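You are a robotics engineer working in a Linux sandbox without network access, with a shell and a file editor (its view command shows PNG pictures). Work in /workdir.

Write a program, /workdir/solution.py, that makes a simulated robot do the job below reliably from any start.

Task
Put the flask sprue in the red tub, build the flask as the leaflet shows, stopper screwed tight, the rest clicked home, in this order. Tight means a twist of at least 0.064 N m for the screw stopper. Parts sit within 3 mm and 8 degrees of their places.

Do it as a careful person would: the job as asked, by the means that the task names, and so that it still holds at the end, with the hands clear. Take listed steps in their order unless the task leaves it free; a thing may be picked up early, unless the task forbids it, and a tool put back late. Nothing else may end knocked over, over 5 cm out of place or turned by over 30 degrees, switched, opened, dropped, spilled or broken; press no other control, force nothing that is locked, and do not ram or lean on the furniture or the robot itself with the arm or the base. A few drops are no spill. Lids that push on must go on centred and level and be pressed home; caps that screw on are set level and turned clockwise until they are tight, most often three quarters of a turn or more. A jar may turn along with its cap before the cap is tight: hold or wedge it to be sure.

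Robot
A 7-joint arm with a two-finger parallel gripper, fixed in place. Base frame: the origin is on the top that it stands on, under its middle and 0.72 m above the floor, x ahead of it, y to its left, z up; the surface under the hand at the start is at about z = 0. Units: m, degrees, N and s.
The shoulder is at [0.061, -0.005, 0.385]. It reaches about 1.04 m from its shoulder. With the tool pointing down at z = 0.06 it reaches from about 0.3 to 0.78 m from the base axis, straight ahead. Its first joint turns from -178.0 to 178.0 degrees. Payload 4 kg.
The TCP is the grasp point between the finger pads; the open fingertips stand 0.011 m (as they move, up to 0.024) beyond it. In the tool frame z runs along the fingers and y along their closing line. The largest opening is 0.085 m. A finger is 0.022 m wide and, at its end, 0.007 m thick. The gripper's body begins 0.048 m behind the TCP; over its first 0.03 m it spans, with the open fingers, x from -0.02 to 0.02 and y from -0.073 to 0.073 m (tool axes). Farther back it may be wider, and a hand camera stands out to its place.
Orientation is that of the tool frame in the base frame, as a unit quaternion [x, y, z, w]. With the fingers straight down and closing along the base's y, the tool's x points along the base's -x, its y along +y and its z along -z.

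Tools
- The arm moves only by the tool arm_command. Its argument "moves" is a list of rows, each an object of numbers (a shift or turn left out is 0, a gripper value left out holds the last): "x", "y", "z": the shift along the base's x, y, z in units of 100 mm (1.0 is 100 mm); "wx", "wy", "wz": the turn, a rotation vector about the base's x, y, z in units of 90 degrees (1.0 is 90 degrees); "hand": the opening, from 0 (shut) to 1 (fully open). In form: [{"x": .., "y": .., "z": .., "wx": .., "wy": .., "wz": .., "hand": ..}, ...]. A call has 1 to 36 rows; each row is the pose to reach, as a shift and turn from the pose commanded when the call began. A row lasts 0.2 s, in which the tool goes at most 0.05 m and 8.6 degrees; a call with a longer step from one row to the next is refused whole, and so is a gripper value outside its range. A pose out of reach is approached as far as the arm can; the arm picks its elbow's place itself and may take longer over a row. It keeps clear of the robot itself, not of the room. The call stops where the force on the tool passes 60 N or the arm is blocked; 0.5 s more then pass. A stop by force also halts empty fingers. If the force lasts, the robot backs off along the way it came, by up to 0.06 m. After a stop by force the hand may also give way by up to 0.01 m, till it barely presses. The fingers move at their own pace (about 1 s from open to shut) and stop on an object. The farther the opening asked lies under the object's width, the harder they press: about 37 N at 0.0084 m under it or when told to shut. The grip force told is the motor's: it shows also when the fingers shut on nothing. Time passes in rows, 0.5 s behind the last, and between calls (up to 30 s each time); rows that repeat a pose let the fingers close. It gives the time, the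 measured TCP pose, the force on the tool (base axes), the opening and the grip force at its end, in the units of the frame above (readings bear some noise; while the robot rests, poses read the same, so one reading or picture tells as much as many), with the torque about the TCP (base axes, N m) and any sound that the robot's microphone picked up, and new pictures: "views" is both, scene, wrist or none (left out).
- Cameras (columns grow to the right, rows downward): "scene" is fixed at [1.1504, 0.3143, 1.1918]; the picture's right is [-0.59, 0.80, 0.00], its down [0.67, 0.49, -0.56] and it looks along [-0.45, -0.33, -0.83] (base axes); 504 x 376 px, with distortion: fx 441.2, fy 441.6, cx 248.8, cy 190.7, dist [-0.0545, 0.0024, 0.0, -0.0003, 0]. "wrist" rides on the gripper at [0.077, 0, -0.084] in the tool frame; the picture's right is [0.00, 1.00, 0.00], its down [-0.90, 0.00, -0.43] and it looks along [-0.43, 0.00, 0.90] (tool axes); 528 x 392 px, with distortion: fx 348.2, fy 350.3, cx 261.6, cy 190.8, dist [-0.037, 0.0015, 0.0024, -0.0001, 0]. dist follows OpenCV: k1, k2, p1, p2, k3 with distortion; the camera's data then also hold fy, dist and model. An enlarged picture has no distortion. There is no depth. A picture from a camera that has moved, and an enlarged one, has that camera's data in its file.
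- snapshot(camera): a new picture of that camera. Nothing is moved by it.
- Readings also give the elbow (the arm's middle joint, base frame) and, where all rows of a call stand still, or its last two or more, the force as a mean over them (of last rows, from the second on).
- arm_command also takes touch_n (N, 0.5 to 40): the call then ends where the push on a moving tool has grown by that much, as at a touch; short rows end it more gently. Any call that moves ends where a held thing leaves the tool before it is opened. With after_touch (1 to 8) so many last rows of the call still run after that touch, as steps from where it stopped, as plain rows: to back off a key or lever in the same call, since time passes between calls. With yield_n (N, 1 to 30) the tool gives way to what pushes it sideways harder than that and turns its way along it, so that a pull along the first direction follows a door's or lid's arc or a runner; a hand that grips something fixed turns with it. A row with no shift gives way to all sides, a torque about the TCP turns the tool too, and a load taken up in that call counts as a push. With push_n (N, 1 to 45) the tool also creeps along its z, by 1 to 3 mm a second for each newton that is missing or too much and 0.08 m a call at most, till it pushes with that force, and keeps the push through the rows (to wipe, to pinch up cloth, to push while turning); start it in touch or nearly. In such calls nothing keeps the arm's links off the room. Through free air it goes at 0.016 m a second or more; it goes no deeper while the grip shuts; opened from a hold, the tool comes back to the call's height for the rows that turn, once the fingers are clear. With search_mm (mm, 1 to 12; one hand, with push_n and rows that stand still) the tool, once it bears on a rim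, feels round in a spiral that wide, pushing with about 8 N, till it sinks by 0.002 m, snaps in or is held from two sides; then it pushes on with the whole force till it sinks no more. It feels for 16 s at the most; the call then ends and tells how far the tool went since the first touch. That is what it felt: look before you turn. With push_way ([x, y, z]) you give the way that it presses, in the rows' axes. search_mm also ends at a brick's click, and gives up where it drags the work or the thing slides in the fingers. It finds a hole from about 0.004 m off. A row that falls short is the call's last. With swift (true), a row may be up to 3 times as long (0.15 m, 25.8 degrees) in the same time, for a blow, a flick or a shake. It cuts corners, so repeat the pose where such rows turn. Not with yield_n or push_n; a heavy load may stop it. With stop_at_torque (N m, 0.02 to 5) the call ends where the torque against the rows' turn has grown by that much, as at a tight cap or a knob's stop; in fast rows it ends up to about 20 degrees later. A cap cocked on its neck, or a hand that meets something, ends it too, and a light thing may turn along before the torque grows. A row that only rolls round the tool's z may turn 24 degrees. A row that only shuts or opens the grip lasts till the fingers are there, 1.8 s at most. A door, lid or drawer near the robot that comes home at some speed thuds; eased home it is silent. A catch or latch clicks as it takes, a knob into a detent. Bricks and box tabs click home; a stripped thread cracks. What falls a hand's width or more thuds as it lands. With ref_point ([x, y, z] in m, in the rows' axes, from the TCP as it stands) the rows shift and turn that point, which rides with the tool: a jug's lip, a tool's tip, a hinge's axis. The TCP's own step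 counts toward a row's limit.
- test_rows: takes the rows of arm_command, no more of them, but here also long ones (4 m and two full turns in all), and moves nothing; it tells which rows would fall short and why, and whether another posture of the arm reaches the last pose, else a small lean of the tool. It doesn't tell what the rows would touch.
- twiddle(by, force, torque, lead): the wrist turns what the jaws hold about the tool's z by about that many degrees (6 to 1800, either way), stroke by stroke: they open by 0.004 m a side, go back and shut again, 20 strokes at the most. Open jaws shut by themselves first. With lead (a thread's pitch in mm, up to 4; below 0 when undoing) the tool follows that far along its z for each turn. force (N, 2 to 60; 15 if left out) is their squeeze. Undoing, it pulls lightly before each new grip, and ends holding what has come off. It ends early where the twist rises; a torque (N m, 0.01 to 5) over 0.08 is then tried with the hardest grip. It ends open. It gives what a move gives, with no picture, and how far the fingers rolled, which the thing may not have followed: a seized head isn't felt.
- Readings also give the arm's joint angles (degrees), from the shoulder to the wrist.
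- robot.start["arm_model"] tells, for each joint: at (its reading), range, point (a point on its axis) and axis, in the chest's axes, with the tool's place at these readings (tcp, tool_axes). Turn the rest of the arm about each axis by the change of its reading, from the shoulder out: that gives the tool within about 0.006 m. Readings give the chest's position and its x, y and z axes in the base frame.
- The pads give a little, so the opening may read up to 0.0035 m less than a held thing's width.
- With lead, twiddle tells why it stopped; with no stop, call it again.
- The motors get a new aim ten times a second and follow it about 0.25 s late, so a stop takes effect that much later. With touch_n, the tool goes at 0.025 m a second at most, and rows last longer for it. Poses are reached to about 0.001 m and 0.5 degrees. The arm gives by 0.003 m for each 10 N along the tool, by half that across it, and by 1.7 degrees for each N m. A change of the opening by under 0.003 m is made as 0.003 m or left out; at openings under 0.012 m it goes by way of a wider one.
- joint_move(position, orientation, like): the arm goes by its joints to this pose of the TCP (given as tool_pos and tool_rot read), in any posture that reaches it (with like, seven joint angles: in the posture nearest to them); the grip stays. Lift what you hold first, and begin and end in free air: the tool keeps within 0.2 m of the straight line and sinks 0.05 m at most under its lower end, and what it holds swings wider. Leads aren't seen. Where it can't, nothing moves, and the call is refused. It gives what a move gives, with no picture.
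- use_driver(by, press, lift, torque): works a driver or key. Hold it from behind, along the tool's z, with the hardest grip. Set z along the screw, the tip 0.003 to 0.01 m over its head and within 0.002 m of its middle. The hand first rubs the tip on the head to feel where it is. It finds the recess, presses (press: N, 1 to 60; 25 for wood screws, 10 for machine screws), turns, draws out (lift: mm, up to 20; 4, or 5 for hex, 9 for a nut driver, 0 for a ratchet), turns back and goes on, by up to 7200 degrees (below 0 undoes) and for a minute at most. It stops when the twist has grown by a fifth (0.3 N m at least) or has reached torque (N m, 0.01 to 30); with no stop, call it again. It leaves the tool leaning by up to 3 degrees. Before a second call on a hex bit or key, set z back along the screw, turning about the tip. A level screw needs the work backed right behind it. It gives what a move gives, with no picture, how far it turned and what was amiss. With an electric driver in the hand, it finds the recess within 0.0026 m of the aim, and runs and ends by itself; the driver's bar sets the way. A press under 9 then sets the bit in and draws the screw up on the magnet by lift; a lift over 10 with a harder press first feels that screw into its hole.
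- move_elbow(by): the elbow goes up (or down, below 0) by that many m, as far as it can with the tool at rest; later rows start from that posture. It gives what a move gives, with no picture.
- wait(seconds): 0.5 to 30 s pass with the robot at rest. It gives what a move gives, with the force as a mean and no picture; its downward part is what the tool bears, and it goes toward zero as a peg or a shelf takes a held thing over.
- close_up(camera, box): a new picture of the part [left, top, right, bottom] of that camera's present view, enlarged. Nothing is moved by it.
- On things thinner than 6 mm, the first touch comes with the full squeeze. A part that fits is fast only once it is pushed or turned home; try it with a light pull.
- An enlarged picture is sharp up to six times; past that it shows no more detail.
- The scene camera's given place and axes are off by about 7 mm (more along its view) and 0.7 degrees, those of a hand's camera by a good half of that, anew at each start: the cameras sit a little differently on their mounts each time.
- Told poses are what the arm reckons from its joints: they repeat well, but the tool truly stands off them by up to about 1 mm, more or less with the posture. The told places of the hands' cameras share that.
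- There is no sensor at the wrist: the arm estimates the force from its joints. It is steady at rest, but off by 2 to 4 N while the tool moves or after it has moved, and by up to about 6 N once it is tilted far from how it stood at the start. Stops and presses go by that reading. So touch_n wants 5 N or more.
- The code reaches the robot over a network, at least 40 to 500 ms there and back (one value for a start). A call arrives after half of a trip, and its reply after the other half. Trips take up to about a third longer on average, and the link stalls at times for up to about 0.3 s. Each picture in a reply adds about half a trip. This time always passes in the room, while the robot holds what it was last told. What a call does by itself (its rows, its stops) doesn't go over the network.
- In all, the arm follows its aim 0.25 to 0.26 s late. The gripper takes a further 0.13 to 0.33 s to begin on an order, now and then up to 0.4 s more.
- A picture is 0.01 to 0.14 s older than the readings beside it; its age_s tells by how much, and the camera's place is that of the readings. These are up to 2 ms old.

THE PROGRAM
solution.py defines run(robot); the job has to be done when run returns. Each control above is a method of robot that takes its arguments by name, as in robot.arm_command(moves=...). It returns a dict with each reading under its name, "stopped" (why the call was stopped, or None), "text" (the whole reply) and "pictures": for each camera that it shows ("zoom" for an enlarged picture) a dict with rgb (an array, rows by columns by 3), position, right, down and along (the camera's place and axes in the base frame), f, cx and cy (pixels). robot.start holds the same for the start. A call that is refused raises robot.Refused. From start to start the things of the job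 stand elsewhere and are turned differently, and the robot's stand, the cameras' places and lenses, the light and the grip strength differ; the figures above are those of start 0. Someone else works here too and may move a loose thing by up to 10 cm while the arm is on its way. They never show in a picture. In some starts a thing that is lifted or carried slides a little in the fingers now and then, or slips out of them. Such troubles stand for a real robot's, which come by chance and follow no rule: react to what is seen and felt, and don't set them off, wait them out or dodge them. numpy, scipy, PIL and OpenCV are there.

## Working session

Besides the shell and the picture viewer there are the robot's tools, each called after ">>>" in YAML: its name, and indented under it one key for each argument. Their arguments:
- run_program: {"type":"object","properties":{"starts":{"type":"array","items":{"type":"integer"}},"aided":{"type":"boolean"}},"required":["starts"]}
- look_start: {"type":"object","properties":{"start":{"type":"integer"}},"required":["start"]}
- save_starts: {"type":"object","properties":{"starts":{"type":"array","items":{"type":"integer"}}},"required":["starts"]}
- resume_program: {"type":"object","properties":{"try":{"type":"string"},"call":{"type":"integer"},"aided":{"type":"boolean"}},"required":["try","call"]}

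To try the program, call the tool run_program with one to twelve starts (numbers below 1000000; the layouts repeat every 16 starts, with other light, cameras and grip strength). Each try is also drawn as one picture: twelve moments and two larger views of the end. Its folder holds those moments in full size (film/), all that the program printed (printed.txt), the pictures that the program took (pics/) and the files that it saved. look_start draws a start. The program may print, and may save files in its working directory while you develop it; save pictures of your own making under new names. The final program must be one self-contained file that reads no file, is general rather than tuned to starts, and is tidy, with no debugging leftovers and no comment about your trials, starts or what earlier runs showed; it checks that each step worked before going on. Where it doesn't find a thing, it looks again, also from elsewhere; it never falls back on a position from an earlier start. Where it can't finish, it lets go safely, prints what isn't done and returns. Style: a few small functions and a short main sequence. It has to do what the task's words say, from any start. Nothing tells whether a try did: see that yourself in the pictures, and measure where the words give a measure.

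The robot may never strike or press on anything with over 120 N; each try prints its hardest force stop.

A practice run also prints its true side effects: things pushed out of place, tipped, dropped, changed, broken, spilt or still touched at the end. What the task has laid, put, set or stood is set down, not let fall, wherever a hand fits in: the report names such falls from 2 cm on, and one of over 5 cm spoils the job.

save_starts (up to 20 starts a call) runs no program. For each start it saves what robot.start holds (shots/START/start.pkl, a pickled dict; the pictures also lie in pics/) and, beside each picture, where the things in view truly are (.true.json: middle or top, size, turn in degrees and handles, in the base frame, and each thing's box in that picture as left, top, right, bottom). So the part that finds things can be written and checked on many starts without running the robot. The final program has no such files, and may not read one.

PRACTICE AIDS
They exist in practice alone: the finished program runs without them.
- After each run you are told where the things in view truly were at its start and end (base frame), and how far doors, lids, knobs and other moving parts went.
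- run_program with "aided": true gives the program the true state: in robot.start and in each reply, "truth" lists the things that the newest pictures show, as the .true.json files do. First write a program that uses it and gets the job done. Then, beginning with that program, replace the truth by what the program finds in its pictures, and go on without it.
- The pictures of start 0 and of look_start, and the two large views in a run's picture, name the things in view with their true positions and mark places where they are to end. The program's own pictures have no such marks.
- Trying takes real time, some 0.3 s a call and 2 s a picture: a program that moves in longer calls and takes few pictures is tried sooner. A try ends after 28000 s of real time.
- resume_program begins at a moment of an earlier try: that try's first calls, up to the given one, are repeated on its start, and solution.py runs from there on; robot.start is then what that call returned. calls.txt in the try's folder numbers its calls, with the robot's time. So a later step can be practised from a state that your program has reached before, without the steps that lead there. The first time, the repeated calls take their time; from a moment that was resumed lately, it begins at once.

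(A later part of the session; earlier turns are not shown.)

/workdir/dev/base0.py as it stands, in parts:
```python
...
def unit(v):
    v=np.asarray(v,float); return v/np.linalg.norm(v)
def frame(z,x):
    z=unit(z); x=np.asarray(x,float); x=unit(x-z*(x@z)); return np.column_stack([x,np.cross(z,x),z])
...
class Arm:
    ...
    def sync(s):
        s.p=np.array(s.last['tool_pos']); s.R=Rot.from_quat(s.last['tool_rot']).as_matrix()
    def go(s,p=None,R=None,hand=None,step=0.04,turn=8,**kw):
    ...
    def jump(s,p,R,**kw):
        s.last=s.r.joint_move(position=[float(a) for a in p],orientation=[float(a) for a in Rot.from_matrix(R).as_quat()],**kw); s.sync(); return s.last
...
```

>>> run_program:
  starts: [0,3]
  aided: true

```text
start 0: the program ran to its end; ended at 62 s after 35 calls; force stops 0; side effects: none; picture: runs/003_start0/film.png
truly, at the start (base frame, m): flask sprue middle [0.507, -0.244, 0.048], turned 65.0 degrees; red tub top [0.209, -0.212, 0.004], turned -75.0 degrees; flask foot middle [0.717, 0.038, 0.01], turned -177.0 degrees; liner cushion middle [0.833, -0.027, 0.01], turned -122.0 degrees; steel liner middle [0.784, -0.129, 0.085], turned -139.0 degrees; rubber collar middle [0.932, -0.174, 0.005], turned -71.0 degrees; tea strainer middle [0.947, -0.012, 0.019], turned 34.0 degrees; stopper spring middle [0.376, 0.076, 0.01], turned 92.0 degrees; inner cup middle [0.527, -0.236, 0.015], turned 42.0 degrees; small flask shell middle [0.406, -0.18, 0.04], turned 65.0 degrees; neck gasket middle [0.431, 0.073, 0.004], turned -121.0 degrees; screw stopper middle [0.622, -0.043, 0.013], turned -175.0 degrees; pouring button middle [0.506, -0.023, 0.008], turned 57.0 degrees; flask cup middle [0.389, -0.042,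 0.026], turned -74.0 degrees; leaflet middle [0.634, -0.417, 0.133], turned 178.0 degrees
truly, at the end (base frame, m): flask sprue middle [0.507, -0.244, 0.048], turned 65.0 degrees; red tub top [0.209, -0.212, 0.004], turned -75.0 degrees; flask foot middle [0.717, 0.038, 0.01], turned -177.0 degrees; liner cushion middle [0.833, -0.027, 0.01], turned -122.0 degrees; steel liner middle [0.784, -0.129, 0.085], turned -139.0 degrees; rubber collar middle [0.932, -0.174, 0.005], turned -71.0 degrees; tea strainer middle [0.947, -0.012, 0.019], turned 34.0 degrees; stopper spring middle [0.376, 0.076, 0.01], turned 92.0 degrees; inner cup middle [0.527, -0.236, 0.015], turned 42.0 degrees; small flask shell middle [0.406, -0.18, 0.04], turned 65.0 degrees; neck gasket middle [0.431, 0.073, 0.004], turned -121.0 degrees; screw stopper middle [0.622, -0.043, 0.013], turned -175.0 degrees; pouring button middle [0.506, -0.023, 0.008], turned 57.0 degrees; flask cup middle [0.389, -0.042, 0.026], turned -74.0 degrees; red tub middle [0.209, -0.212, 0.023], turned -75.0 degrees

start 3: the program ran to its end; ended at 37 s after 8 calls; force stops 0; side effects: none; picture: runs/003_start3/film.png
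truly, at the start (base frame, m): flask sprue middle [0.315, 0.23, 0.216], turned 165.0 degrees; red tub top [0.122, 0.333, 0.004], turned -172.0 degrees; flask foot middle [0.889, 0.233, 0.01], turned -28.0 degrees; liner cushion middle [0.612, 0.166, 0.01], turned -38.0 degrees; steel liner middle [0.665, 0.277, 0.085], turned 26.0 degrees; rubber collar middle [0.761, 0.139, 0.005], turned 116.0 degrees; tea strainer middle [0.752, 0.385, 0.019], turned -53.0 degrees; stopper spring middle [0.208, 0.386, 0.01], turned 33.0 degrees; inner cup middle [0.425, 0.472, 0.015], turned 139.0 degrees; small flask shell middle [0.298, 0.234, 0.098], turned 165.0 degrees; neck gasket middle [0.2, 0.507, 0.004], turned 56.0 degrees; screw stopper middle [0.091, 0.483, 0.013], turned 146.0 degrees; pouring button middle [0.41, 0.163, 0.008], turned -16.0 degrees; flask cup middle [0.269, 0.387, 0.026], turned 94.0 degrees; leaflet middle [0.453, 0.011, 0.133], turned -178.0 degrees
truly, at the end (base frame, m): flask sprue middle [0.315, 0.23, 0.216], turned 165.0 degrees; red tub top [0.122, 0.333, 0.004], turned -172.0 degrees; flask foot middle [0.889, 0.233, 0.01], turned -28.0 degrees; liner cushion middle [0.612, 0.166, 0.01], turned -38.0 degrees; steel liner middle [0.665, 0.277, 0.085], turned 26.0 degrees; rubber collar middle [0.761, 0.139, 0.005], turned 116.0 degrees; tea strainer middle [0.752, 0.385, 0.019], turned -53.0 degrees; stopper spring middle [0.208, 0.386, 0.01], turned 33.0 degrees; inner cup middle [0.425, 0.472, 0.015], turned 139.0 degrees; small flask shell middle [0.298, 0.234, 0.098], turned 165.0 degrees; neck gasket middle [0.2, 0.507, 0.004], turned 56.0 degrees; screw stopper middle [0.091, 0.483, 0.013], turned 146.0 degrees; pouring button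 middle [0.41, 0.163, 0.008], turned -16.0 degrees; flask cup middle [0.269, 0.387, 0.026], turned 94.0 degrees
```

```bash
cd /workdir && cat > dev/mont.py <<'E'
import sys,cv2,numpy as np,os
# usage: mont.py out cols width files...
out,cols,w=sys.argv[1],int(sys.argv[2]),int(sys.argv[3]); fs=sys.argv[4:]
h=int(w*392/528); ims=[]
for f in fs:
    im=cv2.imread(f)
    if im is None: continue
    s=min(w/im.shape[1],h/im.shape[0]); im=cv2.resize(im,None,fx=s,fy=s,interpolation=cv2.INTER_AREA if s<1 else cv2.INTER_CUBIC)
    c=np.zeros((h,w,3),np.uint8); c[:im.shape[0],:im.shape[1]]=im[:h,:w]
    cv2.putText(c,os.path.basename(f)[:-4],(4,16),0,0.5,(0,255,255),1); ims.append(c)
while len(ims)%cols: ims.append(np.zeros((h,w,3),np.uint8))
cv2.imwrite(out,np.vstack([np.hstack(ims[i:i+cols]) for i in range(0,len(ims),cols)]))
E
cd runs; python3 ../dev/mont.py ../tmp/a.png 4 480 003_start0/{above,final,s11,fixture,flask_foot,liner_cushion,steel_liner,rubber_collar,tea_strainer,stopper_spring,inner_cup,small_flask_shell,neck_gasket,screw_stopper,pouring_button,flask_cup}.png; python3 ../dev/mont.py ../tmp/b.png 2 528 003_start3/{sprue0,sprue1,sprue2,shell_scene}.png
```

```text
(no output)
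```

View /workdir/tmp/a.png

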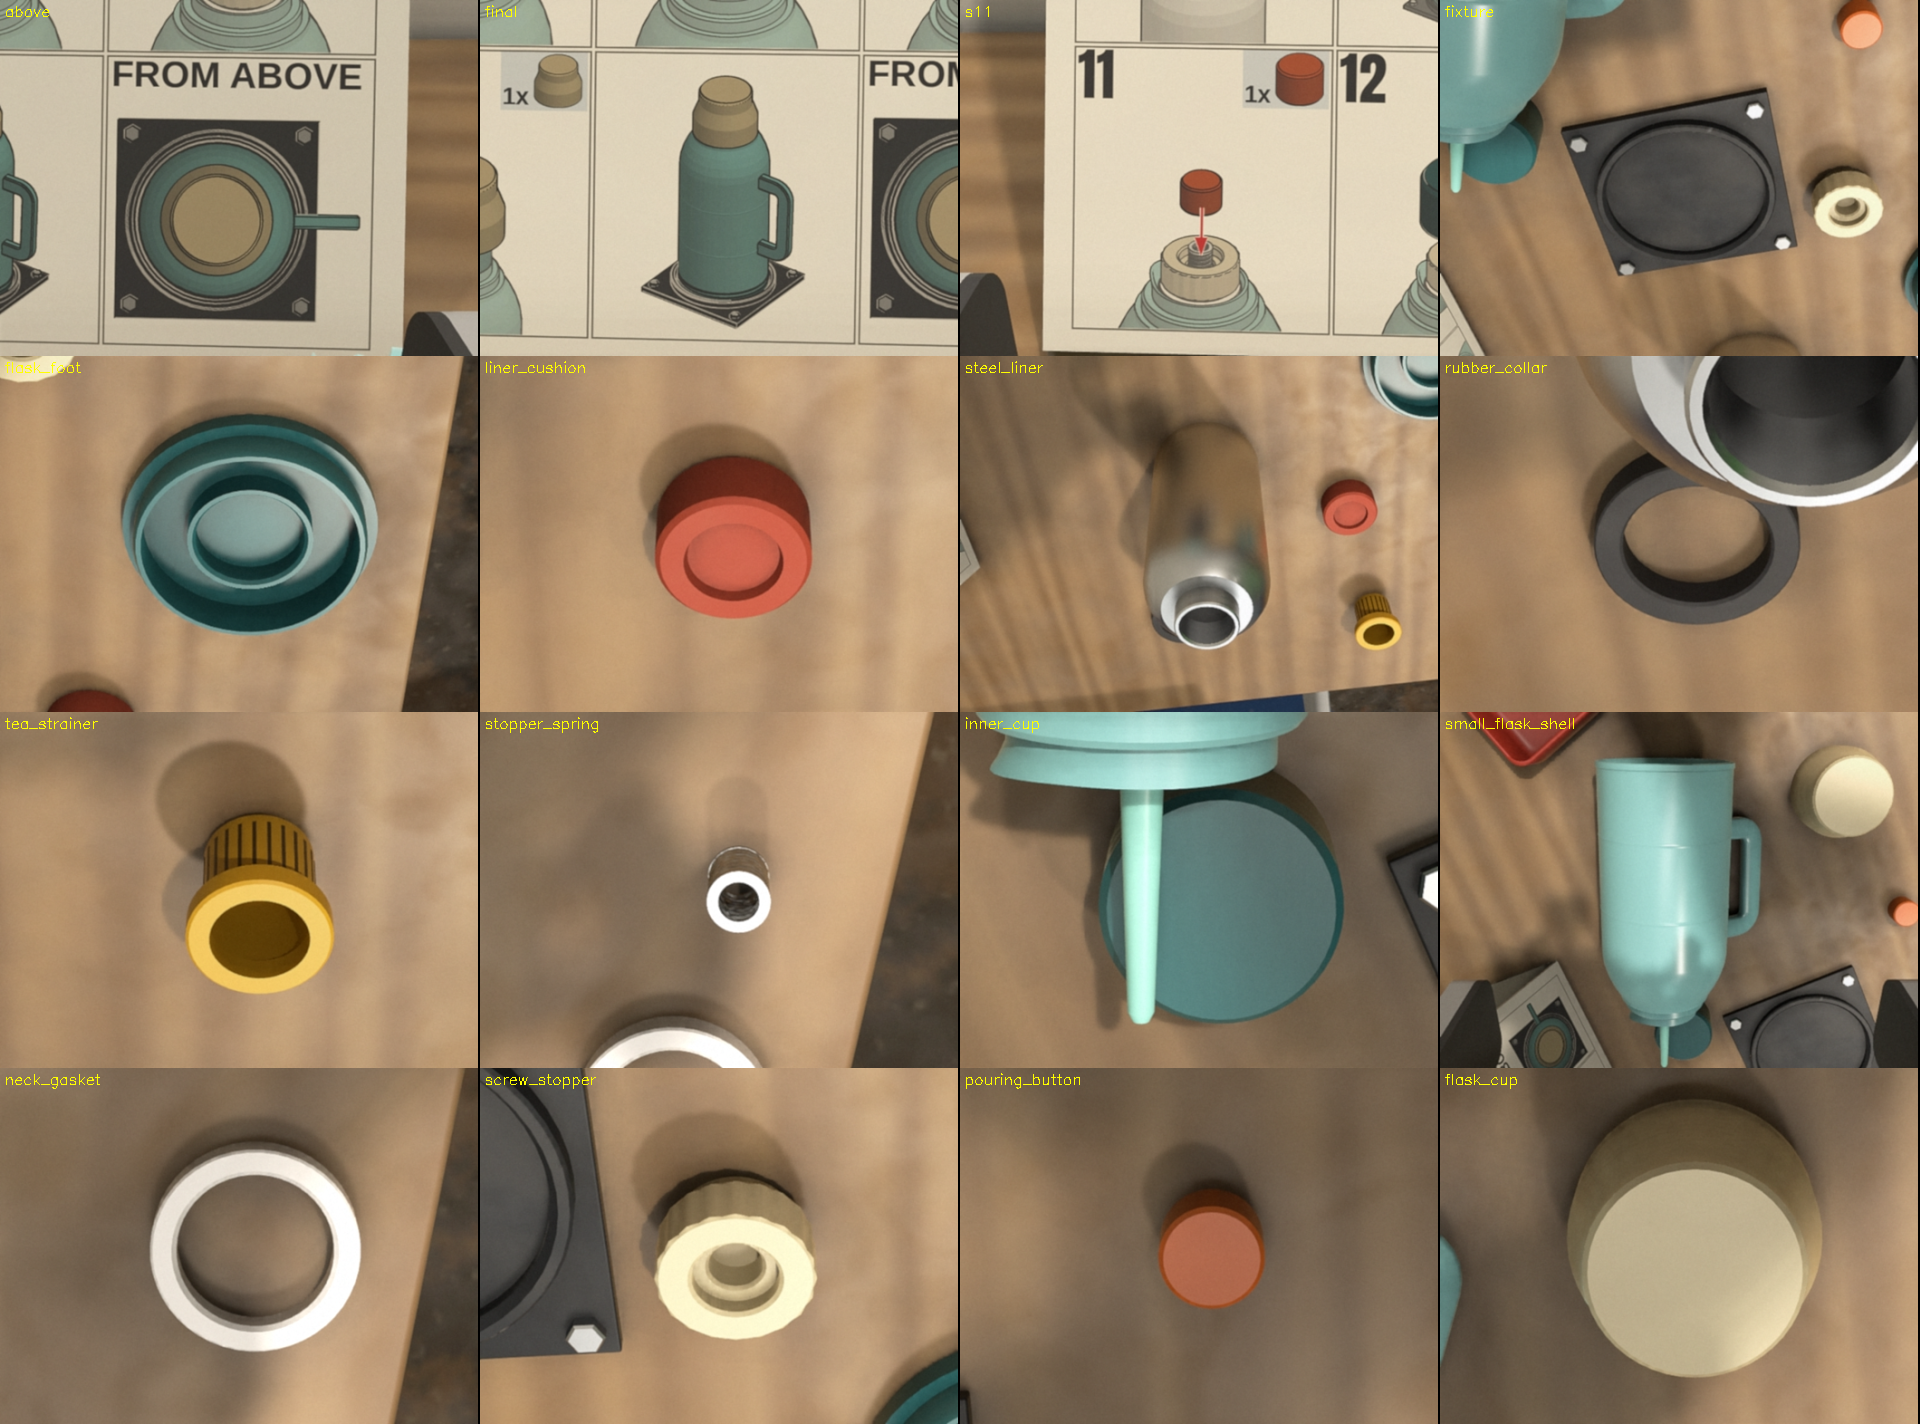

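View /workdir/tmp/b.png

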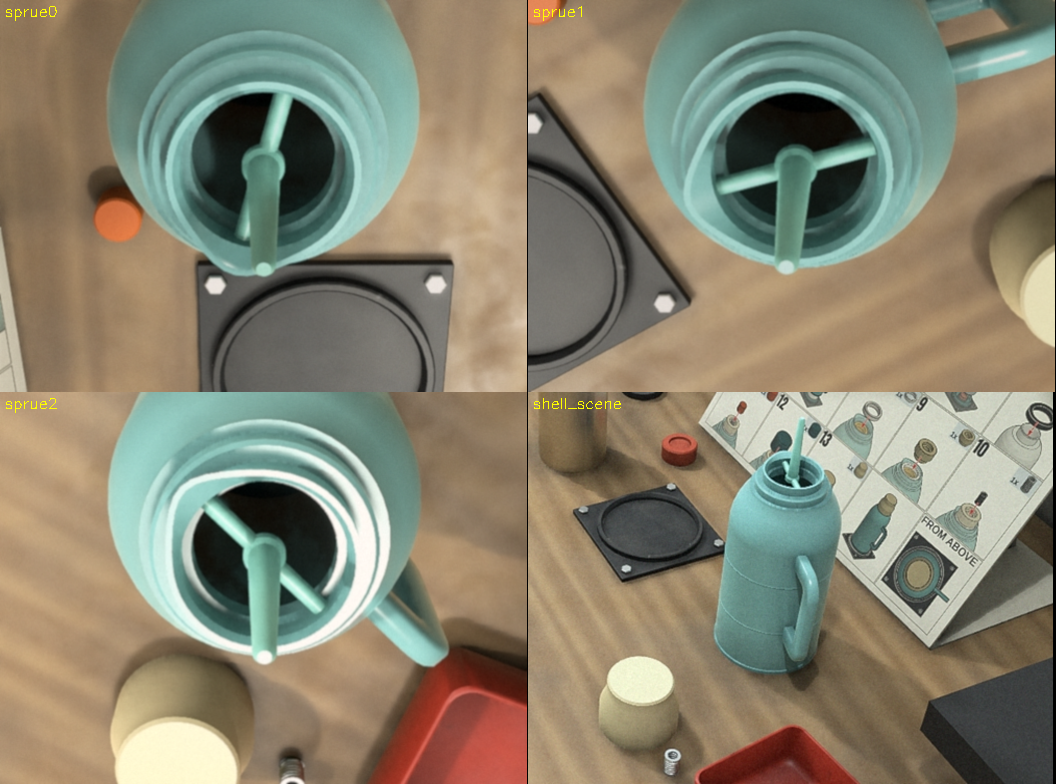

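```bash
cd /workdir
cat dev/base0.py - > solution.py <<'E'
def show(tag,r):
    T={t['name']:t for t in r.get('truth',[])}
    snd=[l for l in r['text'].split('\n') if not l.startswith(('t:','tool_','wrist_f','torque','grip_w','finger_f','joint a','elbow','chest'))]
    print(tag,'t',r['t'],r['tool_pos'],'F',r['wrist_force'],'T',r['torque'],'w',r['grip_width'],r['finger_force'],snd,[(n,T[n]['centre'],T[n]['yaw'],T[n]['tilt']) for n in ('flask sprue','small flask shell') if n in T])
def run(robot):
    a=Arm(robot)
    T={t['name']:np.array(t.get('centre',t.get('top'))) for t in robot.start['truth']}
    c=T['flask sprue']; u=unit([c[0]-0.06,c[1],0]); R=frame([0,0,-1],u)
    a.jump([c[0],c[1],0.33],R); show('above',a.last)
    show('down',a.go([c[0],c[1],0.232],hand=0.4,views='wrist'))
    show('close',a.go(hand=0.0)); show('w',robot.wait(seconds=1))
    show('lift',a.go(a.p+[0,0,0.01],step=0.002,views='wrist')); show('w',robot.wait(seconds=1))
    show('back',a.go(a.p-[0,0,0.01],step=0.002,views='wrist')); show('w',robot.wait(seconds=1))
    for i in range(3):
        show('twist',a.go(R=Rot.from_euler('z',20,degrees=True).as_matrix()@a.R,turn=4,views='wrist'))
    for i in range(8):
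        show('push',a.go(a.p-[0,0,0.002],step=0.001,views='wrist'))
    show('lift',a.go(a.p+[0,0,0.04],step=0.004,views='both'))
E
```

```text
(no output)
```

>>> run_program:
  starts: [3]
  aided: true

```text
start 3: the program ran to its end; ended at 45 s after 20 calls; force stops 0; side effects: fl shell/sprue is still touched; picture: runs/004_start3/film.png
truly, at the start (base frame, m): flask sprue middle [0.315, 0.23, 0.216], turned 165.0 degrees; red tub top [0.122, 0.333, 0.004], turned -172.0 degrees; flask foot middle [0.889, 0.233, 0.01], turned -28.0 degrees; liner cushion middle [0.612, 0.166, 0.01], turned -38.0 degrees; steel liner middle [0.665, 0.277, 0.085], turned 26.0 degrees; rubber collar middle [0.761, 0.139, 0.005], turned 116.0 degrees; tea strainer middle [0.752, 0.385, 0.019], turned -53.0 degrees; stopper spring middle [0.208, 0.386, 0.01], turned 33.0 degrees; inner cup middle [0.425, 0.472, 0.015], turned 139.0 degrees; small flask shell middle [0.298, 0.234, 0.098], turned 165.0 degrees; neck gasket middle [0.2, 0.507, 0.004], turned 56.0 degrees; screw stopper middle [0.091, 0.483, 0.013], turned 146.0 degrees; pouring button middle [0.41, 0.163, 0.008], turned -16.0 degrees; flask cup middle [0.269, 0.387, 0.026], turned 94.0 degrees; leaflet middle [0.453, 0.011, 0.133], turned -178.0 degrees
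truly, at the end (base frame, m): flask sprue middle [0.314, 0.231, 0.245], turned -136.0 degrees; red tub top [0.122, 0.333, 0.004], turned -172.0 degrees; flask foot middle [0.889, 0.233, 0.01], turned -28.0 degrees; liner cushion middle [0.612, 0.166, 0.01], turned -38.0 degrees; steel liner middle [0.665, 0.277, 0.085], turned 26.0 degrees; rubber collar middle [0.761, 0.139, 0.005], turned 116.0 degrees; tea strainer middle [0.752, 0.385, 0.019], turned -53.0 degrees; stopper spring middle [0.208, 0.386, 0.01], turned 33.0 degrees; inner cup middle [0.425, 0.472, 0.015], turned 139.0 degrees; small flask shell middle [0.302, 0.218, 0.126], turned -136.0 degrees; neck gasket middle [0.2, 0.507, 0.004], turned 56.0 degrees; screw stopper middle [0.091, 0.483, 0.013], turned 146.0 degrees; flask cup middle [0.269, 0.387, 0.026], turned 94.0 degrees; leaflet middle [0.453, 0.011, 0.133], turned -178.0 degrees; red tub middle [0.122, 0.333, 0.023], turned -172.0 degrees
.0, -190.0]"] [('flask sprue', [0.314, 0.231, 0.216], -135.0, 0), ('small flask shell', [0.302, 0.219, 0.098], -135.0, 0)]
push t 29.7 [0.314, 0.2298, 0.2315] F [-0.2, -0.4, 2.7] T [0.17, -0.05, 0.1] w 0.0077 29.9 ["joints allow a turn about the tool's z of: [310.0, -190.0]"] [('flask sprue', [0.314, 0.231, 0.216], -136.0, 0), ('small flask shell', [0.302, 0.219, 0.098], -135.0, 0)]
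push t 31.3 [0.314, 0.2299, 0.2315] F [-0.9, -1.2, 7.5] T [0.16, -0.01, 0.1] w 0.0077 29.9 ["joints allow a turn about the tool's z of: [310.0, -190.0]"] [('flask sprue', [0.314, 0.231, 0.216], -136.0, 0), ('small flask shell', [0.302, 0.219, 0.098], -135.0, 0)]
push t 33.0 [0.3141, 0.2299, 0.2315] F [-1.8, -2.0, 12.3] T [0.11, 0.0, 0.11] w 0.0077 29.8 ["joints allow a turn about the tool's z of: [310.0, -190.0]"] [('flask sprue', [0.314, 0.231, 0.216], -136.0, 0), ('small flask shell', [0.302, 0.219, 0.098], -135.0, 0)]
push t 34.6 [0.3142, 0.23, 0.2315] F [-2.6, -2.8, 17.1] T [0.12, 0.02, 0.12] w 0.0077 30.2 ["joints allow a turn about the tool's z of: [310.0, -190.0]"] [('flask sprue', [0.314, 0.231, 0.216], -136.0, 0), ('small flask shell', [0.302, 0.219, 0.098], -135.0, 0)]
push t 36.2 [0.3143, 0.2301, 0.2315] F [-3.4, -3.5, 21.8] T [0.09, 0.04, 0.11] w 0.0077 30.0 ["joints allow a turn about the tool's z of: [310.0, -190.0]"] [('flask sprue', [0.314, 0.231, 0.216], -136.0, 0), ('small flask shell', [0.302, 0.219, 0.098], -136.0, 0)]
push t 37.9 [0.3147, 0.2307, 0.2312] F [-4.2, -4.5, 26.0] T [0.16, 0.04, 0.14] w 0.0077 29.8 ["joints allow a turn about the tool's z of: [310.0, -190.0]"] [('flask sprue', [0.315, 0.232, 0.216], -136.0, 0), ('small flask shell', [0.302, 0.219, 0.098], -136.0, 0)]
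push t 39.6 [0.3145, 0.2308, 0.2285] F [-5.3, -4.1, 26.0] T [0.24, -0.06, 0.15] w 0.0077 30.1 ["joints allow a turn about the tool's z of: [310.0, -190.0]"] [('flask sprue', [0.314, 0.231, 0.216], -136.0, 0), ('small flask shell', [0.302, 0.219, 0.098], -136.0, 0)]
push t 41.2 [0.3145, 0.2308, 0.2268] F [-4.8, -3.7, 26.8] T [0.19, 0.05, 0.15] w 0.008 29.6 ["joints allow a turn about the tool's z of: [310.0, -190.0]"] [('flask sprue', [0.314, 0.231, 0.216], -136.0, 0), ('small flask shell', [0.302, 0.219, 0.098], -136.0, 0)]
lift t 44.5 [0.3146, 0.2302, 0.2552] F [-0.3, 0.4, -2.3] T [0.06, -0.1, -0.03] w 0.008 30.1 ["joints allow a turn about the tool's z of: [320.0, -200.0]"] [('flask sprue', [0.314, 0.231, 0.244], -136.0, 0), ('small flask shell', [0.302, 0.218, 0.126], -136.0, 0)]
```

```bash
cd /workdir && cat $(ls -d runs/* | tail -1)/printed.txt
```

```text
above t 7.4 [0.3154, 0.2299, 0.3305] F [0.6, -0.4, -0.6] T [0.17, -0.02, -0.09] w 0.0851 0.1 [] [('flask sprue', [0.315, 0.23, 0.216], 165.0, 0), ('small flask shell', [0.298, 0.234, 0.098], 165.0, 0)]
down t 9.4 [0.3147, 0.2293, 0.2317] F [0.1, -0.2, -0.3] T [0.25, -0.1, 0.1] w 0.0339 0.0 ["joints allow a turn about the tool's z of: [250.0, -250.0]"] [('flask sprue', [0.315, 0.23, 0.216], 165.0, 0), ('small flask shell', [0.298, 0.234, 0.098], 165.0, 0)]
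close t 11.4 [0.3147, 0.2293, 0.2317] F [0.4, -0.3, -0.3] T [0.25, -0.09, 0.1] w 0.0077 29.7 ['mean force: [0.25, -0.25, -0.33]', "joints allow a turn about the tool's z of: [250.0, -250.0]"] [('flask sprue', [0.315, 0.23, 0.216], 165.0, 0), ('small flask shell', [0.298, 0.235, 0.098], 165.0, 0)]
w t 13.4 [0.3147, 0.2293, 0.2317] F [0.3, -0.3, -0.4] T [0.24, -0.11, 0.11] w 0.0077 29.4 ['mean force: [0.33, -0.29, -0.37]'] [('flask sprue', [0.315, 0.23, 0.216], 165.0, 0), ('small flask shell', [0.298, 0.235, 0.098], 165.0, 0)]
lift t 15.4 [0.3149, 0.23, 0.2422] F [0.5, -0.5, -3.0] T [0.4, 0.03, -0.02] w 0.0077 29.7 ["joints allow a turn about the tool's z of: [260.0, -260.0]"] [('flask sprue', [0.315, 0.231, 0.227], 165.0, 0), ('small flask shell', [0.299, 0.235, 0.108], 165.0, 0)]
w t 17.4 [0.3148, 0.2299, 0.2419] F [0.4, -0.5, -3.0] T [0.41, 0.03, 0.0] w 0.0077 29.6 ['mean force: [0.41, -0.51, -2.98]'] [('flask sprue', [0.315, 0.231, 0.226], 165.0, 0), ('small flask shell', [0.298, 0.235, 0.108], 165.0, 0)]
back t 19.6 [0.3145, 0.2298, 0.2317] F [0.1, -0.9, -0.9] T [0.38, -0.02, 0.19] w 0.0077 29.3 ["joints allow a turn about the tool's z of: [250.0, -250.0]"] [('flask sprue', [0.315, 0.231, 0.216], 165.0, 0), ('small flask shell', [0.298, 0.235, 0.098], 165.0, 0)]
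w t 21.6 [0.3146, 0.2299, 0.2317] F [0.4, -1.2, 0.2] T [0.41, 0.0, 0.19] w 0.0077 29.4 ['mean force: [0.44, -1.19, 0.22]'] [('flask sprue', [0.315, 0.231, 0.216], 165.0, 0), ('small flask shell', [0.298, 0.235, 0.098], 165.0, 0)]
twist t 23.7 [0.3143, 0.2302, 0.2315] F [0.7, -0.3, 0.1] T [0.34, -0.03, -0.02] w 0.0077 29.3 ["joints allow a turn about the tool's z of: [270.0, -230.0]"] [('flask sprue', [0.315, 0.231, 0.216], -175.0, 0), ('small flask shell', [0.297, 0.23, 0.098], -175.0, 0)]
twist t 25.7 [0.3143, 0.2299, 0.2315] F [0.8, -0.8, 0.6] T [0.32, 0.05, 0.14] w 0.0077 29.9 ["joints allow a turn about the tool's z of: [290.0, -210.0]"] [('flask sprue', [0.314, 0.231, 0.216], -155.0, 0), ('small flask shell', [0.299, 0.224, 0.098], -156.0, 0)]
twist t 28.0 [0.314, 0.2298, 0.2315] F [0.2, 0.0, -0.1] T [0.2, -0.07, 0.09] w 0.0077 29.6 ["joints allow a turn about the tool's z of: [310.0, -190.0]"] [('flask sprue', [0.314, 0.231, 0.216], -135.0, 0), ('small flask shell', [0.302, 0.219, 0.098], -135.0, 0)]
push t 29.7 [0.314, 0.2298, 0.2315] F [-0.2, -0.4, 2.7] T [0.17, -0.05, 0.1] w 0.0077 29.9 ["joints allow a turn about the tool's z of: [310.0, -190.0]"] [('flask sprue', [0.314, 0.231, 0.216], -136.0, 0), ('small flask shell', [0.302, 0.219, 0.098], -135.0, 0)]
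push t 31.3 [0.314, 0.2299, 0.2315] F [-0.9, -1.2, 7.5] T [0.16, -0.01, 0.1] w 0.0077 29.9 ["joints allow a turn about the tool's z of: [310.0, -190.0]"] [('flask sprue', [0.314, 0.231, 0.216], -136.0, 0), ('small flask shell', [0.302, 0.219, 0.098], -135.0, 0)]
push t 33.0 [0.3141, 0.2299, 0.2315] F [-1.8, -2.0, 12.3] T [0.11, 0.0, 0.11] w 0.0077 29.8 ["joints allow a turn about the tool's z of: [310.0, -190.0]"] [('flask sprue', [0.314, 0.231, 0.216], -136.0, 0), ('small flask shell', [0.302, 0.219, 0.098], -135.0, 0)]
push t 34.6 [0.3142, 0.23, 0.2315] F [-2.6, -2.8, 17.1] T [0.12, 0.02, 0.12] w 0.0077 30.2 ["joints allow a turn about the tool's z of: [310.0, -190.0]"] [('flask sprue', [0.314, 0.231, 0.216], -136.0, 0), ('small flask shell', [0.302, 0.219, 0.098], -135.0, 0)]
push t 36.2 [0.3143, 0.2301, 0.2315] F [-3.4, -3.5, 21.8] T [0.09, 0.04, 0.11] w 0.0077 30.0 ["joints allow a turn about the tool's z of: [310.0, -190.0]"] [('flask sprue', [0.314, 0.231, 0.216], -136.0, 0), ('small flask shell', [0.302, 0.219, 0.098], -136.0, 0)]
push t 37.9 [0.3147, 0.2307, 0.2312] F [-4.2, -4.5, 26.0] T [0.16, 0.04, 0.14] w 0.0077 29.8 ["joints allow a turn about the tool's z of: [310.0, -190.0]"] [('flask sprue', [0.315, 0.232, 0.216], -136.0, 0), ('small flask shell', [0.302, 0.219, 0.098], -136.0, 0)]
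push t 39.6 [0.3145, 0.2308, 0.2285] F [-5.3, -4.1, 26.0] T [0.24, -0.06, 0.15] w 0.0077 30.1 ["joints allow a turn about the tool's z of: [310.0, -190.0]"] [('flask sprue', [0.314, 0.231, 0.216], -136.0, 0), ('small flask shell', [0.302, 0.219, 0.098], -136.0, 0)]
push t 41.2 [0.3145, 0.2308, 0.2268] F [-4.8, -3.7, 26.8] T [0.19, 0.05, 0.15] w 0.008 29.6 ["joints allow a turn about the tool's z of: [310.0, -190.0]"] [('flask sprue', [0.314, 0.231, 0.216], -136.0, 0), ('small flask shell', [0.302, 0.219, 0.098], -136.0, 0)]
lift t 44.5 [0.3146, 0.2302, 0.2552] F [-0.3, 0.4, -2.3] T [0.06, -0.1, -0.03] w 0.008 30.1 ["joints allow a turn about the tool's z of: [320.0, -200.0]"] [('flask sprue', [0.314, 0.231, 0.244], -136.0, 0), ('small flask shell', [0.302, 0.218, 0.126], -136.0, 0)]
```

```bash
cd /workdir && cat >> dev/base0.py <<'E'
def show(tag,r,names=('flask sprue','small flask shell')):
    T={t['name']:t for t in r.get('truth',[])}
    snd=[l for l in r['text'].split('\n') if not l.startswith(('t:','tool_','wrist_f','torque','grip_w','finger_f','joint a','elbow','chest','joints allow','mean f'))]
    print(tag,r['tool_pos'],'F',r['wrist_force'],'T',r['torque'],'w',r['grip_width'],snd or '',*[(T[n]['centre'],T[n]['yaw'],T[n]['tilt']) for n in names if n in T])
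def rot(axis,deg): return Rot.from_rotvec(unit(axis)*np.radians(deg)).as_matrix()
E
cat dev/base0.py - > solution.py <<'E'
def run(robot):
    a=Arm(robot)
    T={t['name']:t for t in robot.start['truth']}
    c=T['flask sprue']['centre']; y=np.radians(T['flask sprue']['yaw']); u=-np.array([np.cos(y),np.sin(y),0]); R=frame([0,0,-1],u)
    a.jump([c[0],c[1],0.33],R)
    a.go([c[0],c[1],0.225],hand=0.4)
    show('close',a.go(hand=0.0))
    show('push',a.go(a.p-[0,0,0.006],step=0.002))
    piv=np.array([c[0],c[1],0.187-0.006]); p0=a.p.copy()
    for ang in (4,8,12,16,20,25):
        Q=rot(u,ang); show('bend%d'%ang,a.go(piv+Q@(p0-piv),Q@R,turn=2,views='wrist'))
    show('back',a.go(p0,R,turn=2,views='wrist'))
    show('lift',a.go(a.p+[0,0,0.02],step=0.004,views='both'))
E
```

```text
(no output)
```

>>> run_program:
  starts: [3]
  aided: true

```text
start 3: the program ran to its end; ended at 32 s after 12 calls; force stops 0; side effects: fl shell/sprue is still touched; picture: runs/005_start3/film.png
truly, at the start (base frame, m): flask sprue middle [0.315, 0.23, 0.216], turned 165.0 degrees; red tub top [0.122, 0.333, 0.004], turned -172.0 degrees; flask foot middle [0.889, 0.233, 0.01], turned -28.0 degrees; liner cushion middle [0.612, 0.166, 0.01], turned -38.0 degrees; steel liner middle [0.665, 0.277, 0.085], turned 26.0 degrees; rubber collar middle [0.761, 0.139, 0.005], turned 116.0 degrees; tea strainer middle [0.752, 0.385, 0.019], turned -53.0 degrees; stopper spring middle [0.208, 0.386, 0.01], turned 33.0 degrees; inner cup middle [0.425, 0.472, 0.015], turned 139.0 degrees; small flask shell middle [0.298, 0.234, 0.098], turned 165.0 degrees; neck gasket middle [0.2, 0.507, 0.004], turned 56.0 degrees; screw stopper middle [0.091, 0.483, 0.013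], turned 146.0 degrees; pouring button middle [0.41, 0.163, 0.008], turned -16.0 degrees; flask cup middle [0.269, 0.387, 0.026], turned 94.0 degrees; leaflet middle [0.453, 0.011, 0.133], turned -178.0 degrees
truly, at the end (base frame, m): flask sprue middle [0.314, 0.231, 0.237], turned 165.0 degrees; red tub top [0.122, 0.333, 0.004], turned -172.0 degrees; flask foot middle [0.889, 0.233, 0.01], turned -28.0 degrees; liner cushion middle [0.612, 0.166, 0.01], turned -38.0 degrees; steel liner middle [0.665, 0.277, 0.085], turned 26.0 degrees; rubber collar middle [0.761, 0.139, 0.005], turned 116.0 degrees; tea strainer middle [0.752, 0.385, 0.019], turned -53.0 degrees; stopper spring middle [0.208, 0.386, 0.01], turned 33.0 degrees; inner cup middle [0.425, 0.472, 0.015], turned 139.0 degrees; small flask shell middle [0.298, 0.234, 0.118], turned 165.0 degrees; neck gasket middle [0.2, 0.507, 0.004], turned 56.0 degrees; screw stopper middle [0.091, 0.483, 0.013], turned 146.0 degrees; pouring button middle [0.41, 0.163, 0.008], turned -16.0 degrees; flask cup middle [0.269, 0.387, 0.026], turned 94.0 degrees; leaflet middle [0.453, 0.011, 0.133], turned -178.0 degrees; red tub middle [0.122, 0.333, 0.023], turned -172.0 degrees
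close [0.3149, 0.2298, 0.2258] F [0.1, -1.4, -0.1] T [0.33, -0.23, 0.03] w 0.0077  ([0.315, 0.23, 0.216], 165.0, 0) ([0.298, 0.235, 0.098], 165.0, 0)
push [0.3151, 0.2297, 0.2257] F [-2.6, -3.8, 15.0] T [0.23, -0.15, 0.02] w 0.0077  ([0.315, 0.23, 0.216], 165.0, 0) ([0.298, 0.235, 0.098], 165.0, 0)
bend4 [0.3146, 0.2281, 0.2253] F [-3.0, -0.7, 14.7] T [-0.35, 0.04, 0.01] w 0.0077  ([0.315, 0.23, 0.216], 165.0, 1) ([0.298, 0.235, 0.098], 165.0, 0)
bend8 [0.3149, 0.2246, 0.2256] F [-2.6, -1.4, 16.2] T [-0.75, 0.17, 0.11] w 0.0088  ([0.316, 0.227, 0.217], 164.0, 3) ([0.299, 0.234, 0.098], 164.0, 1)
bend12 [0.3147, 0.222, 0.2253] F [-1.3, -0.5, 17.8] T [-0.54, 0.16, 0.16] w 0.0115  ([0.315, 0.225, 0.217], 164.0, 3) ([0.299, 0.233, 0.099], 164.0, 1)
bend16 [0.3145, 0.2193, 0.2247] F [-0.6, 0.0, 21.4] T [-0.59, 0.29, 0.1] w 0.0143  ([0.316, 0.222, 0.217], 163.0, 4) ([0.299, 0.232, 0.099], 163.0, 2)
bend20 [0.3135, 0.2162, 0.2237] F [-1.0, 0.6, 23.2] T [-0.47, 0.39, 0.09] w 0.0175  ([0.315, 0.22, 0.218], 163.0, 4) ([0.299, 0.231, 0.1], 163.0, 3)
bend25 [0.3123, 0.2149, 0.2218] F [0.9, 0.4, 27.4] T [-0.38, 0.24, 0.24] w 0.022  ([0.314, 0.218, 0.218], 163.0, 5) ([0.299, 0.23, 0.1], 163.0, 3)
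back [0.3148, 0.2299, 0.2193] F [-0.2, -0.7, 1.4] T [0.09, -0.12, 0.11] w 0.008  ([0.315, 0.231, 0.217], 165.0, 1) ([0.298, 0.234, 0.098], 165.0, 1)
lift [0.314, 0.2302, 0.2399] F [0.2, -0.2, -2.0] T [0.16, 0.04, 0.0] w 0.008  ([0.314, 0.231, 0.237], 165.0, 1) ([0.297, 0.234, 0.118], 165.0, 1)
```

```bash
cd /workdir && cat dev/base0.py - > solution.py <<'E'
def run(robot):
    a=Arm(robot)
    T={t['name']:t for t in robot.start['truth']}
    c=T['flask sprue']['centre']; y=np.radians(T['flask sprue']['yaw']); u=-np.array([np.cos(y),np.sin(y),0]); R=frame([0,0,-1],u)
    a.jump([c[0],c[1],0.33],R)
    a.go([c[0],c[1],0.222],hand=0.4)
    show('close',a.go(hand=0.0))
    show('push',a.go(a.p-[0,0,0.004],step=0.002))
    for ang in (5,10,20,40,60):
        show('tw%d'%ang,a.go(R=rot([0,0,1],ang)@R,turn=3,views='wrist'))
    show('lift',a.go(a.p+[0,0,0.02],step=0.004,views='both'))
E
```

```text
(no output)
```

>>> run_program:
  starts: [3]
  aided: true

```text
start 3: the program ran to its end; ended at 28 s after 10 calls; force stops 0; side effects: fl shell/sprue is still touched; picture: runs/006_start3/film.png
truly, at the start (base frame, m): flask sprue middle [0.315, 0.23, 0.216], turned 165.0 degrees; red tub top [0.122, 0.333, 0.004], turned -172.0 degrees; flask foot middle [0.889, 0.233, 0.01], turned -28.0 degrees; liner cushion middle [0.612, 0.166, 0.01], turned -38.0 degrees; steel liner middle [0.665, 0.277, 0.085], turned 26.0 degrees; rubber collar middle [0.761, 0.139, 0.005], turned 116.0 degrees; tea strainer middle [0.752, 0.385, 0.019], turned -53.0 degrees; stopper spring middle [0.208, 0.386, 0.01], turned 33.0 degrees; inner cup middle [0.425, 0.472, 0.015], turned 139.0 degrees; small flask shell middle [0.298, 0.234, 0.098], turned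 165.0 degrees; neck gasket middle [0.2, 0.507, 0.004], turned 56.0 degrees; screw stopper middle [0.091, 0.483, 0.013], turned 146.0 degrees; pouring button middle [0.41, 0.163, 0.008], turned -16.0 degrees; flask cup middle [0.269, 0.387, 0.026], turned 94.0 degrees; leaflet middle [0.453, 0.011, 0.133], turned -178.0 degrees
truly, at the end (base frame, m): flask sprue middle [0.315, 0.231, 0.233], turned -152.0 degrees; red tub top [0.122, 0.333, 0.004], turned -172.0 degrees; flask foot middle [0.889, 0.233, 0.01], turned -28.0 degrees; liner cushion middle [0.612, 0.166, 0.01], turned -38.0 degrees; steel liner middle [0.665, 0.277, 0.085], turned 26.0 degrees; rubber collar middle [0.761, 0.139, 0.005], turned 116.0 degrees; tea strainer middle [0.752, 0.385, 0.019], turned -53.0 degrees; stopper spring middle [0.208, 0.386, 0.01], turned 33.0 degrees; inner cup middle [0.425, 0.472, 0.015], turned 139.0 degrees; small flask shell middle [0.3, 0.223, 0.114], turned -152.0 degrees; neck gasket middle [0.2, 0.507, 0.004], turned 56.0 degrees; screw stopper middle [0.091, 0.483, 0.013], turned 146.0 degrees; pouring button middle [0.41, 0.163, 0.008], turned -16.0 degrees; flask cup middle [0.269, 0.387, 0.026], turned 94.0 degrees; leaflet middle [0.453, 0.011, 0.133], turned -178.0 degrees; red tub middle [0.122, 0.333, 0.023], turned -172.0 degrees
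close [0.3147, 0.2299, 0.2223] F [0.3, -1.3, 0.2] T [0.34, -0.18, 0.06] w 0.0077  ([0.315, 0.23, 0.216], 165.0, 0) ([0.298, 0.235, 0.098], 165.0, 0)
push [0.3149, 0.2297, 0.2222] F [-1.1, -2.5, 7.5] T [0.29, -0.15, 0.05] w 0.0077  ([0.315, 0.23, 0.216], 165.0, 0) ([0.298, 0.235, 0.098], 165.0, 0)
tw5 [0.3159, 0.2303, 0.222] F [0.2, -3.2, 9.2] T [0.21, -0.15, 0.05] w 0.008  ([0.316, 0.231, 0.216], 168.0, 0) ([0.299, 0.235, 0.098], 167.0, 0)
tw10 [0.3159, 0.2304, 0.2219] F [0.8, -1.8, 8.8] T [0.39, 0.07, -0.08] w 0.008  ([0.317, 0.231, 0.216], 168.0, 0) ([0.299, 0.235, 0.098], 168.0, 0)
tw20 [0.315, 0.23, 0.2219] F [-0.3, -2.2, 6.8] T [0.25, -0.11, 0.01] w 0.008  ([0.316, 0.231, 0.216], 178.0, 0) ([0.298, 0.232, 0.098], 178.0, 0)
tw40 [0.3154, 0.231, 0.2218] F [0.7, -1.0, 7.3] T [0.38, -0.01, -0.12] w 0.008  ([0.316, 0.232, 0.216], -164.0, 0) ([0.299, 0.227, 0.098], -164.0, 0)
tw60 [0.3157, 0.2306, 0.2216] F [1.3, -0.8, 8.3] T [0.18, 0.12, 0.02] w 0.008  ([0.316, 0.232, 0.216], -152.0, 0) ([0.301, 0.223, 0.098], -152.0, 0)
lift [0.3148, 0.2302, 0.2389] F [0.7, -0.2, -1.9] T [0.15, 0.0, 0.1] w 0.008  ([0.315, 0.231, 0.233], -152.0, 0) ([0.3, 0.223, 0.115], -152.0, 0)
```

```bash
cd /workdir && cat dev/base0.py - > solution.py <<'E'
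def run(robot):
    a=Arm(robot)
    T={t['name']:t for t in robot.start['truth']}
    c=T['flask sprue']['centre']; y=np.radians(T['flask sprue']['yaw']); u=-np.array([np.cos(y),np.sin(y),0]); R=frame([0,0,-1],u)
    a.jump([c[0],c[1],0.33],R)
    a.go([c[0],c[1],0.228],hand=0.4)
    show('close',a.go(hand=0.0))
    show('push',a.go(a.p-[0,0,0.008],step=0.002))
    for ang in (10,30,60,0):
        show('tw%d'%ang,a.go(R=rot([0,0,1],ang)@R,turn=3,views='wrist'))
    a.go(hand=0.5); a.go([c[0],c[1],0.29]); a.go(hand=0)
    show('touch',a.go([c[0],c[1],0.255],step=0.003,touch_n=6)); a.sync()
    for i in range(5):
        show('push',a.go(a.p-[0,0,0.004],step=0.001,views='wrist'))
    show('lift',a.go(a.p+[0,0,0.04],step=0.004,views='both'))
E
```

```text
(no output)
```

>>> run_program:
  starts: [3]
  aided: true

```text
start 3: the program ran to its end; ended at 50 s after 18 calls; force stops 0; side effects: none; picture: runs/007_start3/film.png
truly, at the start (base frame, m): flask sprue middle [0.315, 0.23, 0.216], turned 165.0 degrees; red tub top [0.122, 0.333, 0.004], turned -172.0 degrees; flask foot middle [0.889, 0.233, 0.01], turned -28.0 degrees; liner cushion middle [0.612, 0.166, 0.01], turned -38.0 degrees; steel liner middle [0.665, 0.277, 0.085], turned 26.0 degrees; rubber collar middle [0.761, 0.139, 0.005], turned 116.0 degrees; tea strainer middle [0.752, 0.385, 0.019], turned -53.0 degrees; stopper spring middle [0.208, 0.386, 0.01], turned 33.0 degrees; inner cup middle [0.425, 0.472, 0.015], turned 139.0 degrees; small flask shell middle [0.298, 0.234, 0.098], turned 165.0 degrees; neck gasket middle [0.2, 0.507, 0.004], turned 56.0 degrees; screw stopper middle [0.091, 0.483, 0.013], turned 146.0 degrees; pouring button middle [0.41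, 0.163, 0.008], turned -16.0 degrees; flask cup middle [0.269, 0.387, 0.026], turned 94.0 degrees; leaflet middle [0.453, 0.011, 0.133], turned -178.0 degrees
truly, at the end (base frame, m): flask sprue middle [0.317, 0.231, 0.216], turned 168.0 degrees; red tub top [0.122, 0.333, 0.004], turned -172.0 degrees; flask foot middle [0.889, 0.233, 0.01], turned -28.0 degrees; liner cushion middle [0.612, 0.166, 0.01], turned -38.0 degrees; steel liner middle [0.665, 0.277, 0.085], turned 26.0 degrees; rubber collar middle [0.761, 0.139, 0.005], turned 116.0 degrees; tea strainer middle [0.752, 0.385, 0.019], turned -53.0 degrees; stopper spring middle [0.208, 0.386, 0.01], turned 33.0 degrees; inner cup middle [0.425, 0.472, 0.015], turned 139.0 degrees; small flask shell middle [0.3, 0.235, 0.098], turned 168.0 degrees; neck gasket middle [0.2, 0.507, 0.004], turned 56.0 degrees; screw stopper middle [0.091, 0.483, 0.013], turned 146.0 degrees; pouring button middle [0.41, 0.163, 0.008], turned -16.0 degrees; flask cup middle [0.269, 0.387, 0.026], turned 94.0 degrees; leaflet middle [0.453, 0.011, 0.133], turned -178.0 degrees; red tub middle [0.122, 0.333, 0.023], turned -172.0 degrees
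65.0, 0)
push [0.3152, 0.2292, 0.2282] F [-3.6, -4.3, 20.0] T [0.24, -0.12, 0.02] w 0.0073  ([0.315, 0.23, 0.216], 165.0, 0) ([0.298, 0.234, 0.098], 165.0, 0)
tw10 [0.3163, 0.2294, 0.2278] F [-1.6, -6.0, 19.4] T [0.13, -0.2, -0.06] w 0.0077  ([0.317, 0.23, 0.216], 167.0, 0) ([0.3, 0.234, 0.098], 167.0, 0)
tw30 [0.3172, 0.2301, 0.2269] F [0.9, -1.9, 14.7] T [0.06, 0.03, 0.06] w 0.0077  ([0.318, 0.231, 0.216], 169.0, 0) ([0.301, 0.234, 0.098], 169.0, 0)
tw60 [0.3173, 0.2303, 0.226] F [2.1, -1.5, 13.2] T [0.21, -0.11, -0.05] w 0.008  ([0.318, 0.231, 0.216], 170.0, 0) ([0.301, 0.234, 0.098], 170.0, 0)
tw0 [0.3162, 0.2304, 0.2244] F [0.7, -0.2, 10.1] T [0.0, -0.19, 0.23] w 0.0077  ([0.317, 0.231, 0.216], 168.0, 0) ([0.3, 0.235, 0.098], 168.0, 0)
STOP t: 36.5
tool_pos: [0.315, 0.2297, 0.2711]
tool_rot: [0.991, -0.132, -0.003, -0.001]
wrist_force: [0.1, -0.2, 0.7]
torque: [0.3, -0.12, 0.17]
grip_width: 0.0
finger_force: 21.1
joint angles: [57.4, 15.4, 19.5, 117.2, -7.2, 48.7, -49.0]
elbow: [0.126, 0.093, 0.7901]
joints allow a turn about the tool's z of: [200.0, -310.0]
chest position: [-0.0002, -0.0002, 0.3849]
chest axes: [[1.0, 0.0, 0.0], [0.0, 1.0, 0.0], [0.0, 0.0, 1.0]]
stopped in row 9: the force on the tool changed by as much as was asked; the commanded pose now lies on the row's line, as far along as the tool got
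touch [0.315, 0.2297, 0.2711] F [0.1, -0.2, 0.7] T [0.3, -0.12, 0.17] w 0.0 ["stopped in row 9: the force on the tool changed by as much as was asked; the commanded pose now lies on the row's line, as far along as the tool got"] ([0.317, 0.231, 0.216], 168.0, 0) ([0.3, 0.234, 0.098], 168.0, 0)
push [0.3153, 0.23, 0.2709] F [-1.8, -2.1, 9.6] T [0.29, -0.1, 0.18] w 0.0  ([0.317, 0.231, 0.216], 168.0, 0) ([0.3, 0.234, 0.098], 168.0, 0)
push [0.3155, 0.2298, 0.2707] F [-3.8, -2.5, 18.7] T [0.31, -0.15, 0.22] w 0.0  ([0.317, 0.231, 0.216], 168.0, 0) ([0.3, 0.234, 0.098], 168.0, 0)
push [0.3162, 0.2306, 0.2708] F [-4.7, -4.3, 28.1] T [0.33, -0.13, 0.25] w 0.0  ([0.318, 0.231, 0.216], 168.0, 1) ([0.3, 0.235, 0.098], 168.0, 0)
push [0.3161, 0.2306, 0.2707] F [-5.9, -5.4, 36.6] T [0.3, -0.16, 0.26] w 0.0  ([0.318, 0.231, 0.216], 168.0, 1) ([0.3, 0.235, 0.098], 168.0, 0)
push [0.3164, 0.2309, 0.2707] F [-6.5, -6.3, 43.3] T [0.19, -0.09, 0.25] w 0.0  ([0.318, 0.232, 0.216], 168.0, 1) ([0.3, 0.235, 0.098], 168.0, 0)
lift [0.3152, 0.2297, 0.2916] F [0.5, -2.2, -1.1] T [0.42, 0.0, -0.04] w 0.0  ([0.317, 0.231, 0.216], 168.0, 0) ([0.3, 0.235, 0.098], 168.0, 0)
```

```bash
cd /workdir && cat dev/base0.py - > solution.py <<'E'
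def run(robot):
    a=Arm(robot)
    T={t['name']:t for t in robot.start['truth']}
    c=T['flask sprue']['centre']; y=np.radians(T['flask sprue']['yaw']); u=-np.array([np.cos(y),np.sin(y),0]); R=frame([0,0,-1],u)
    a.jump([c[0],c[1],0.33],R)
    a.go([c[0],c[1],0.225],hand=0.2)
    a.go([c[0],c[1],0.2075],step=0.003,touch_n=6); 
    show('close',a.go(hand=0.0,views='wrist'))
    show('push',a.go(a.p-[0,0,0.008],step=0.002))
    for ang in (10,20,30,40,60,0):
        show('tw%d'%ang,a.go(R=rot([0,0,1],ang)@R,turn=3,views='wrist'))
    show('lift',a.go(a.p+[0,0,0.02],step=0.004,views='both'))
E
```

```text
(no output)
```

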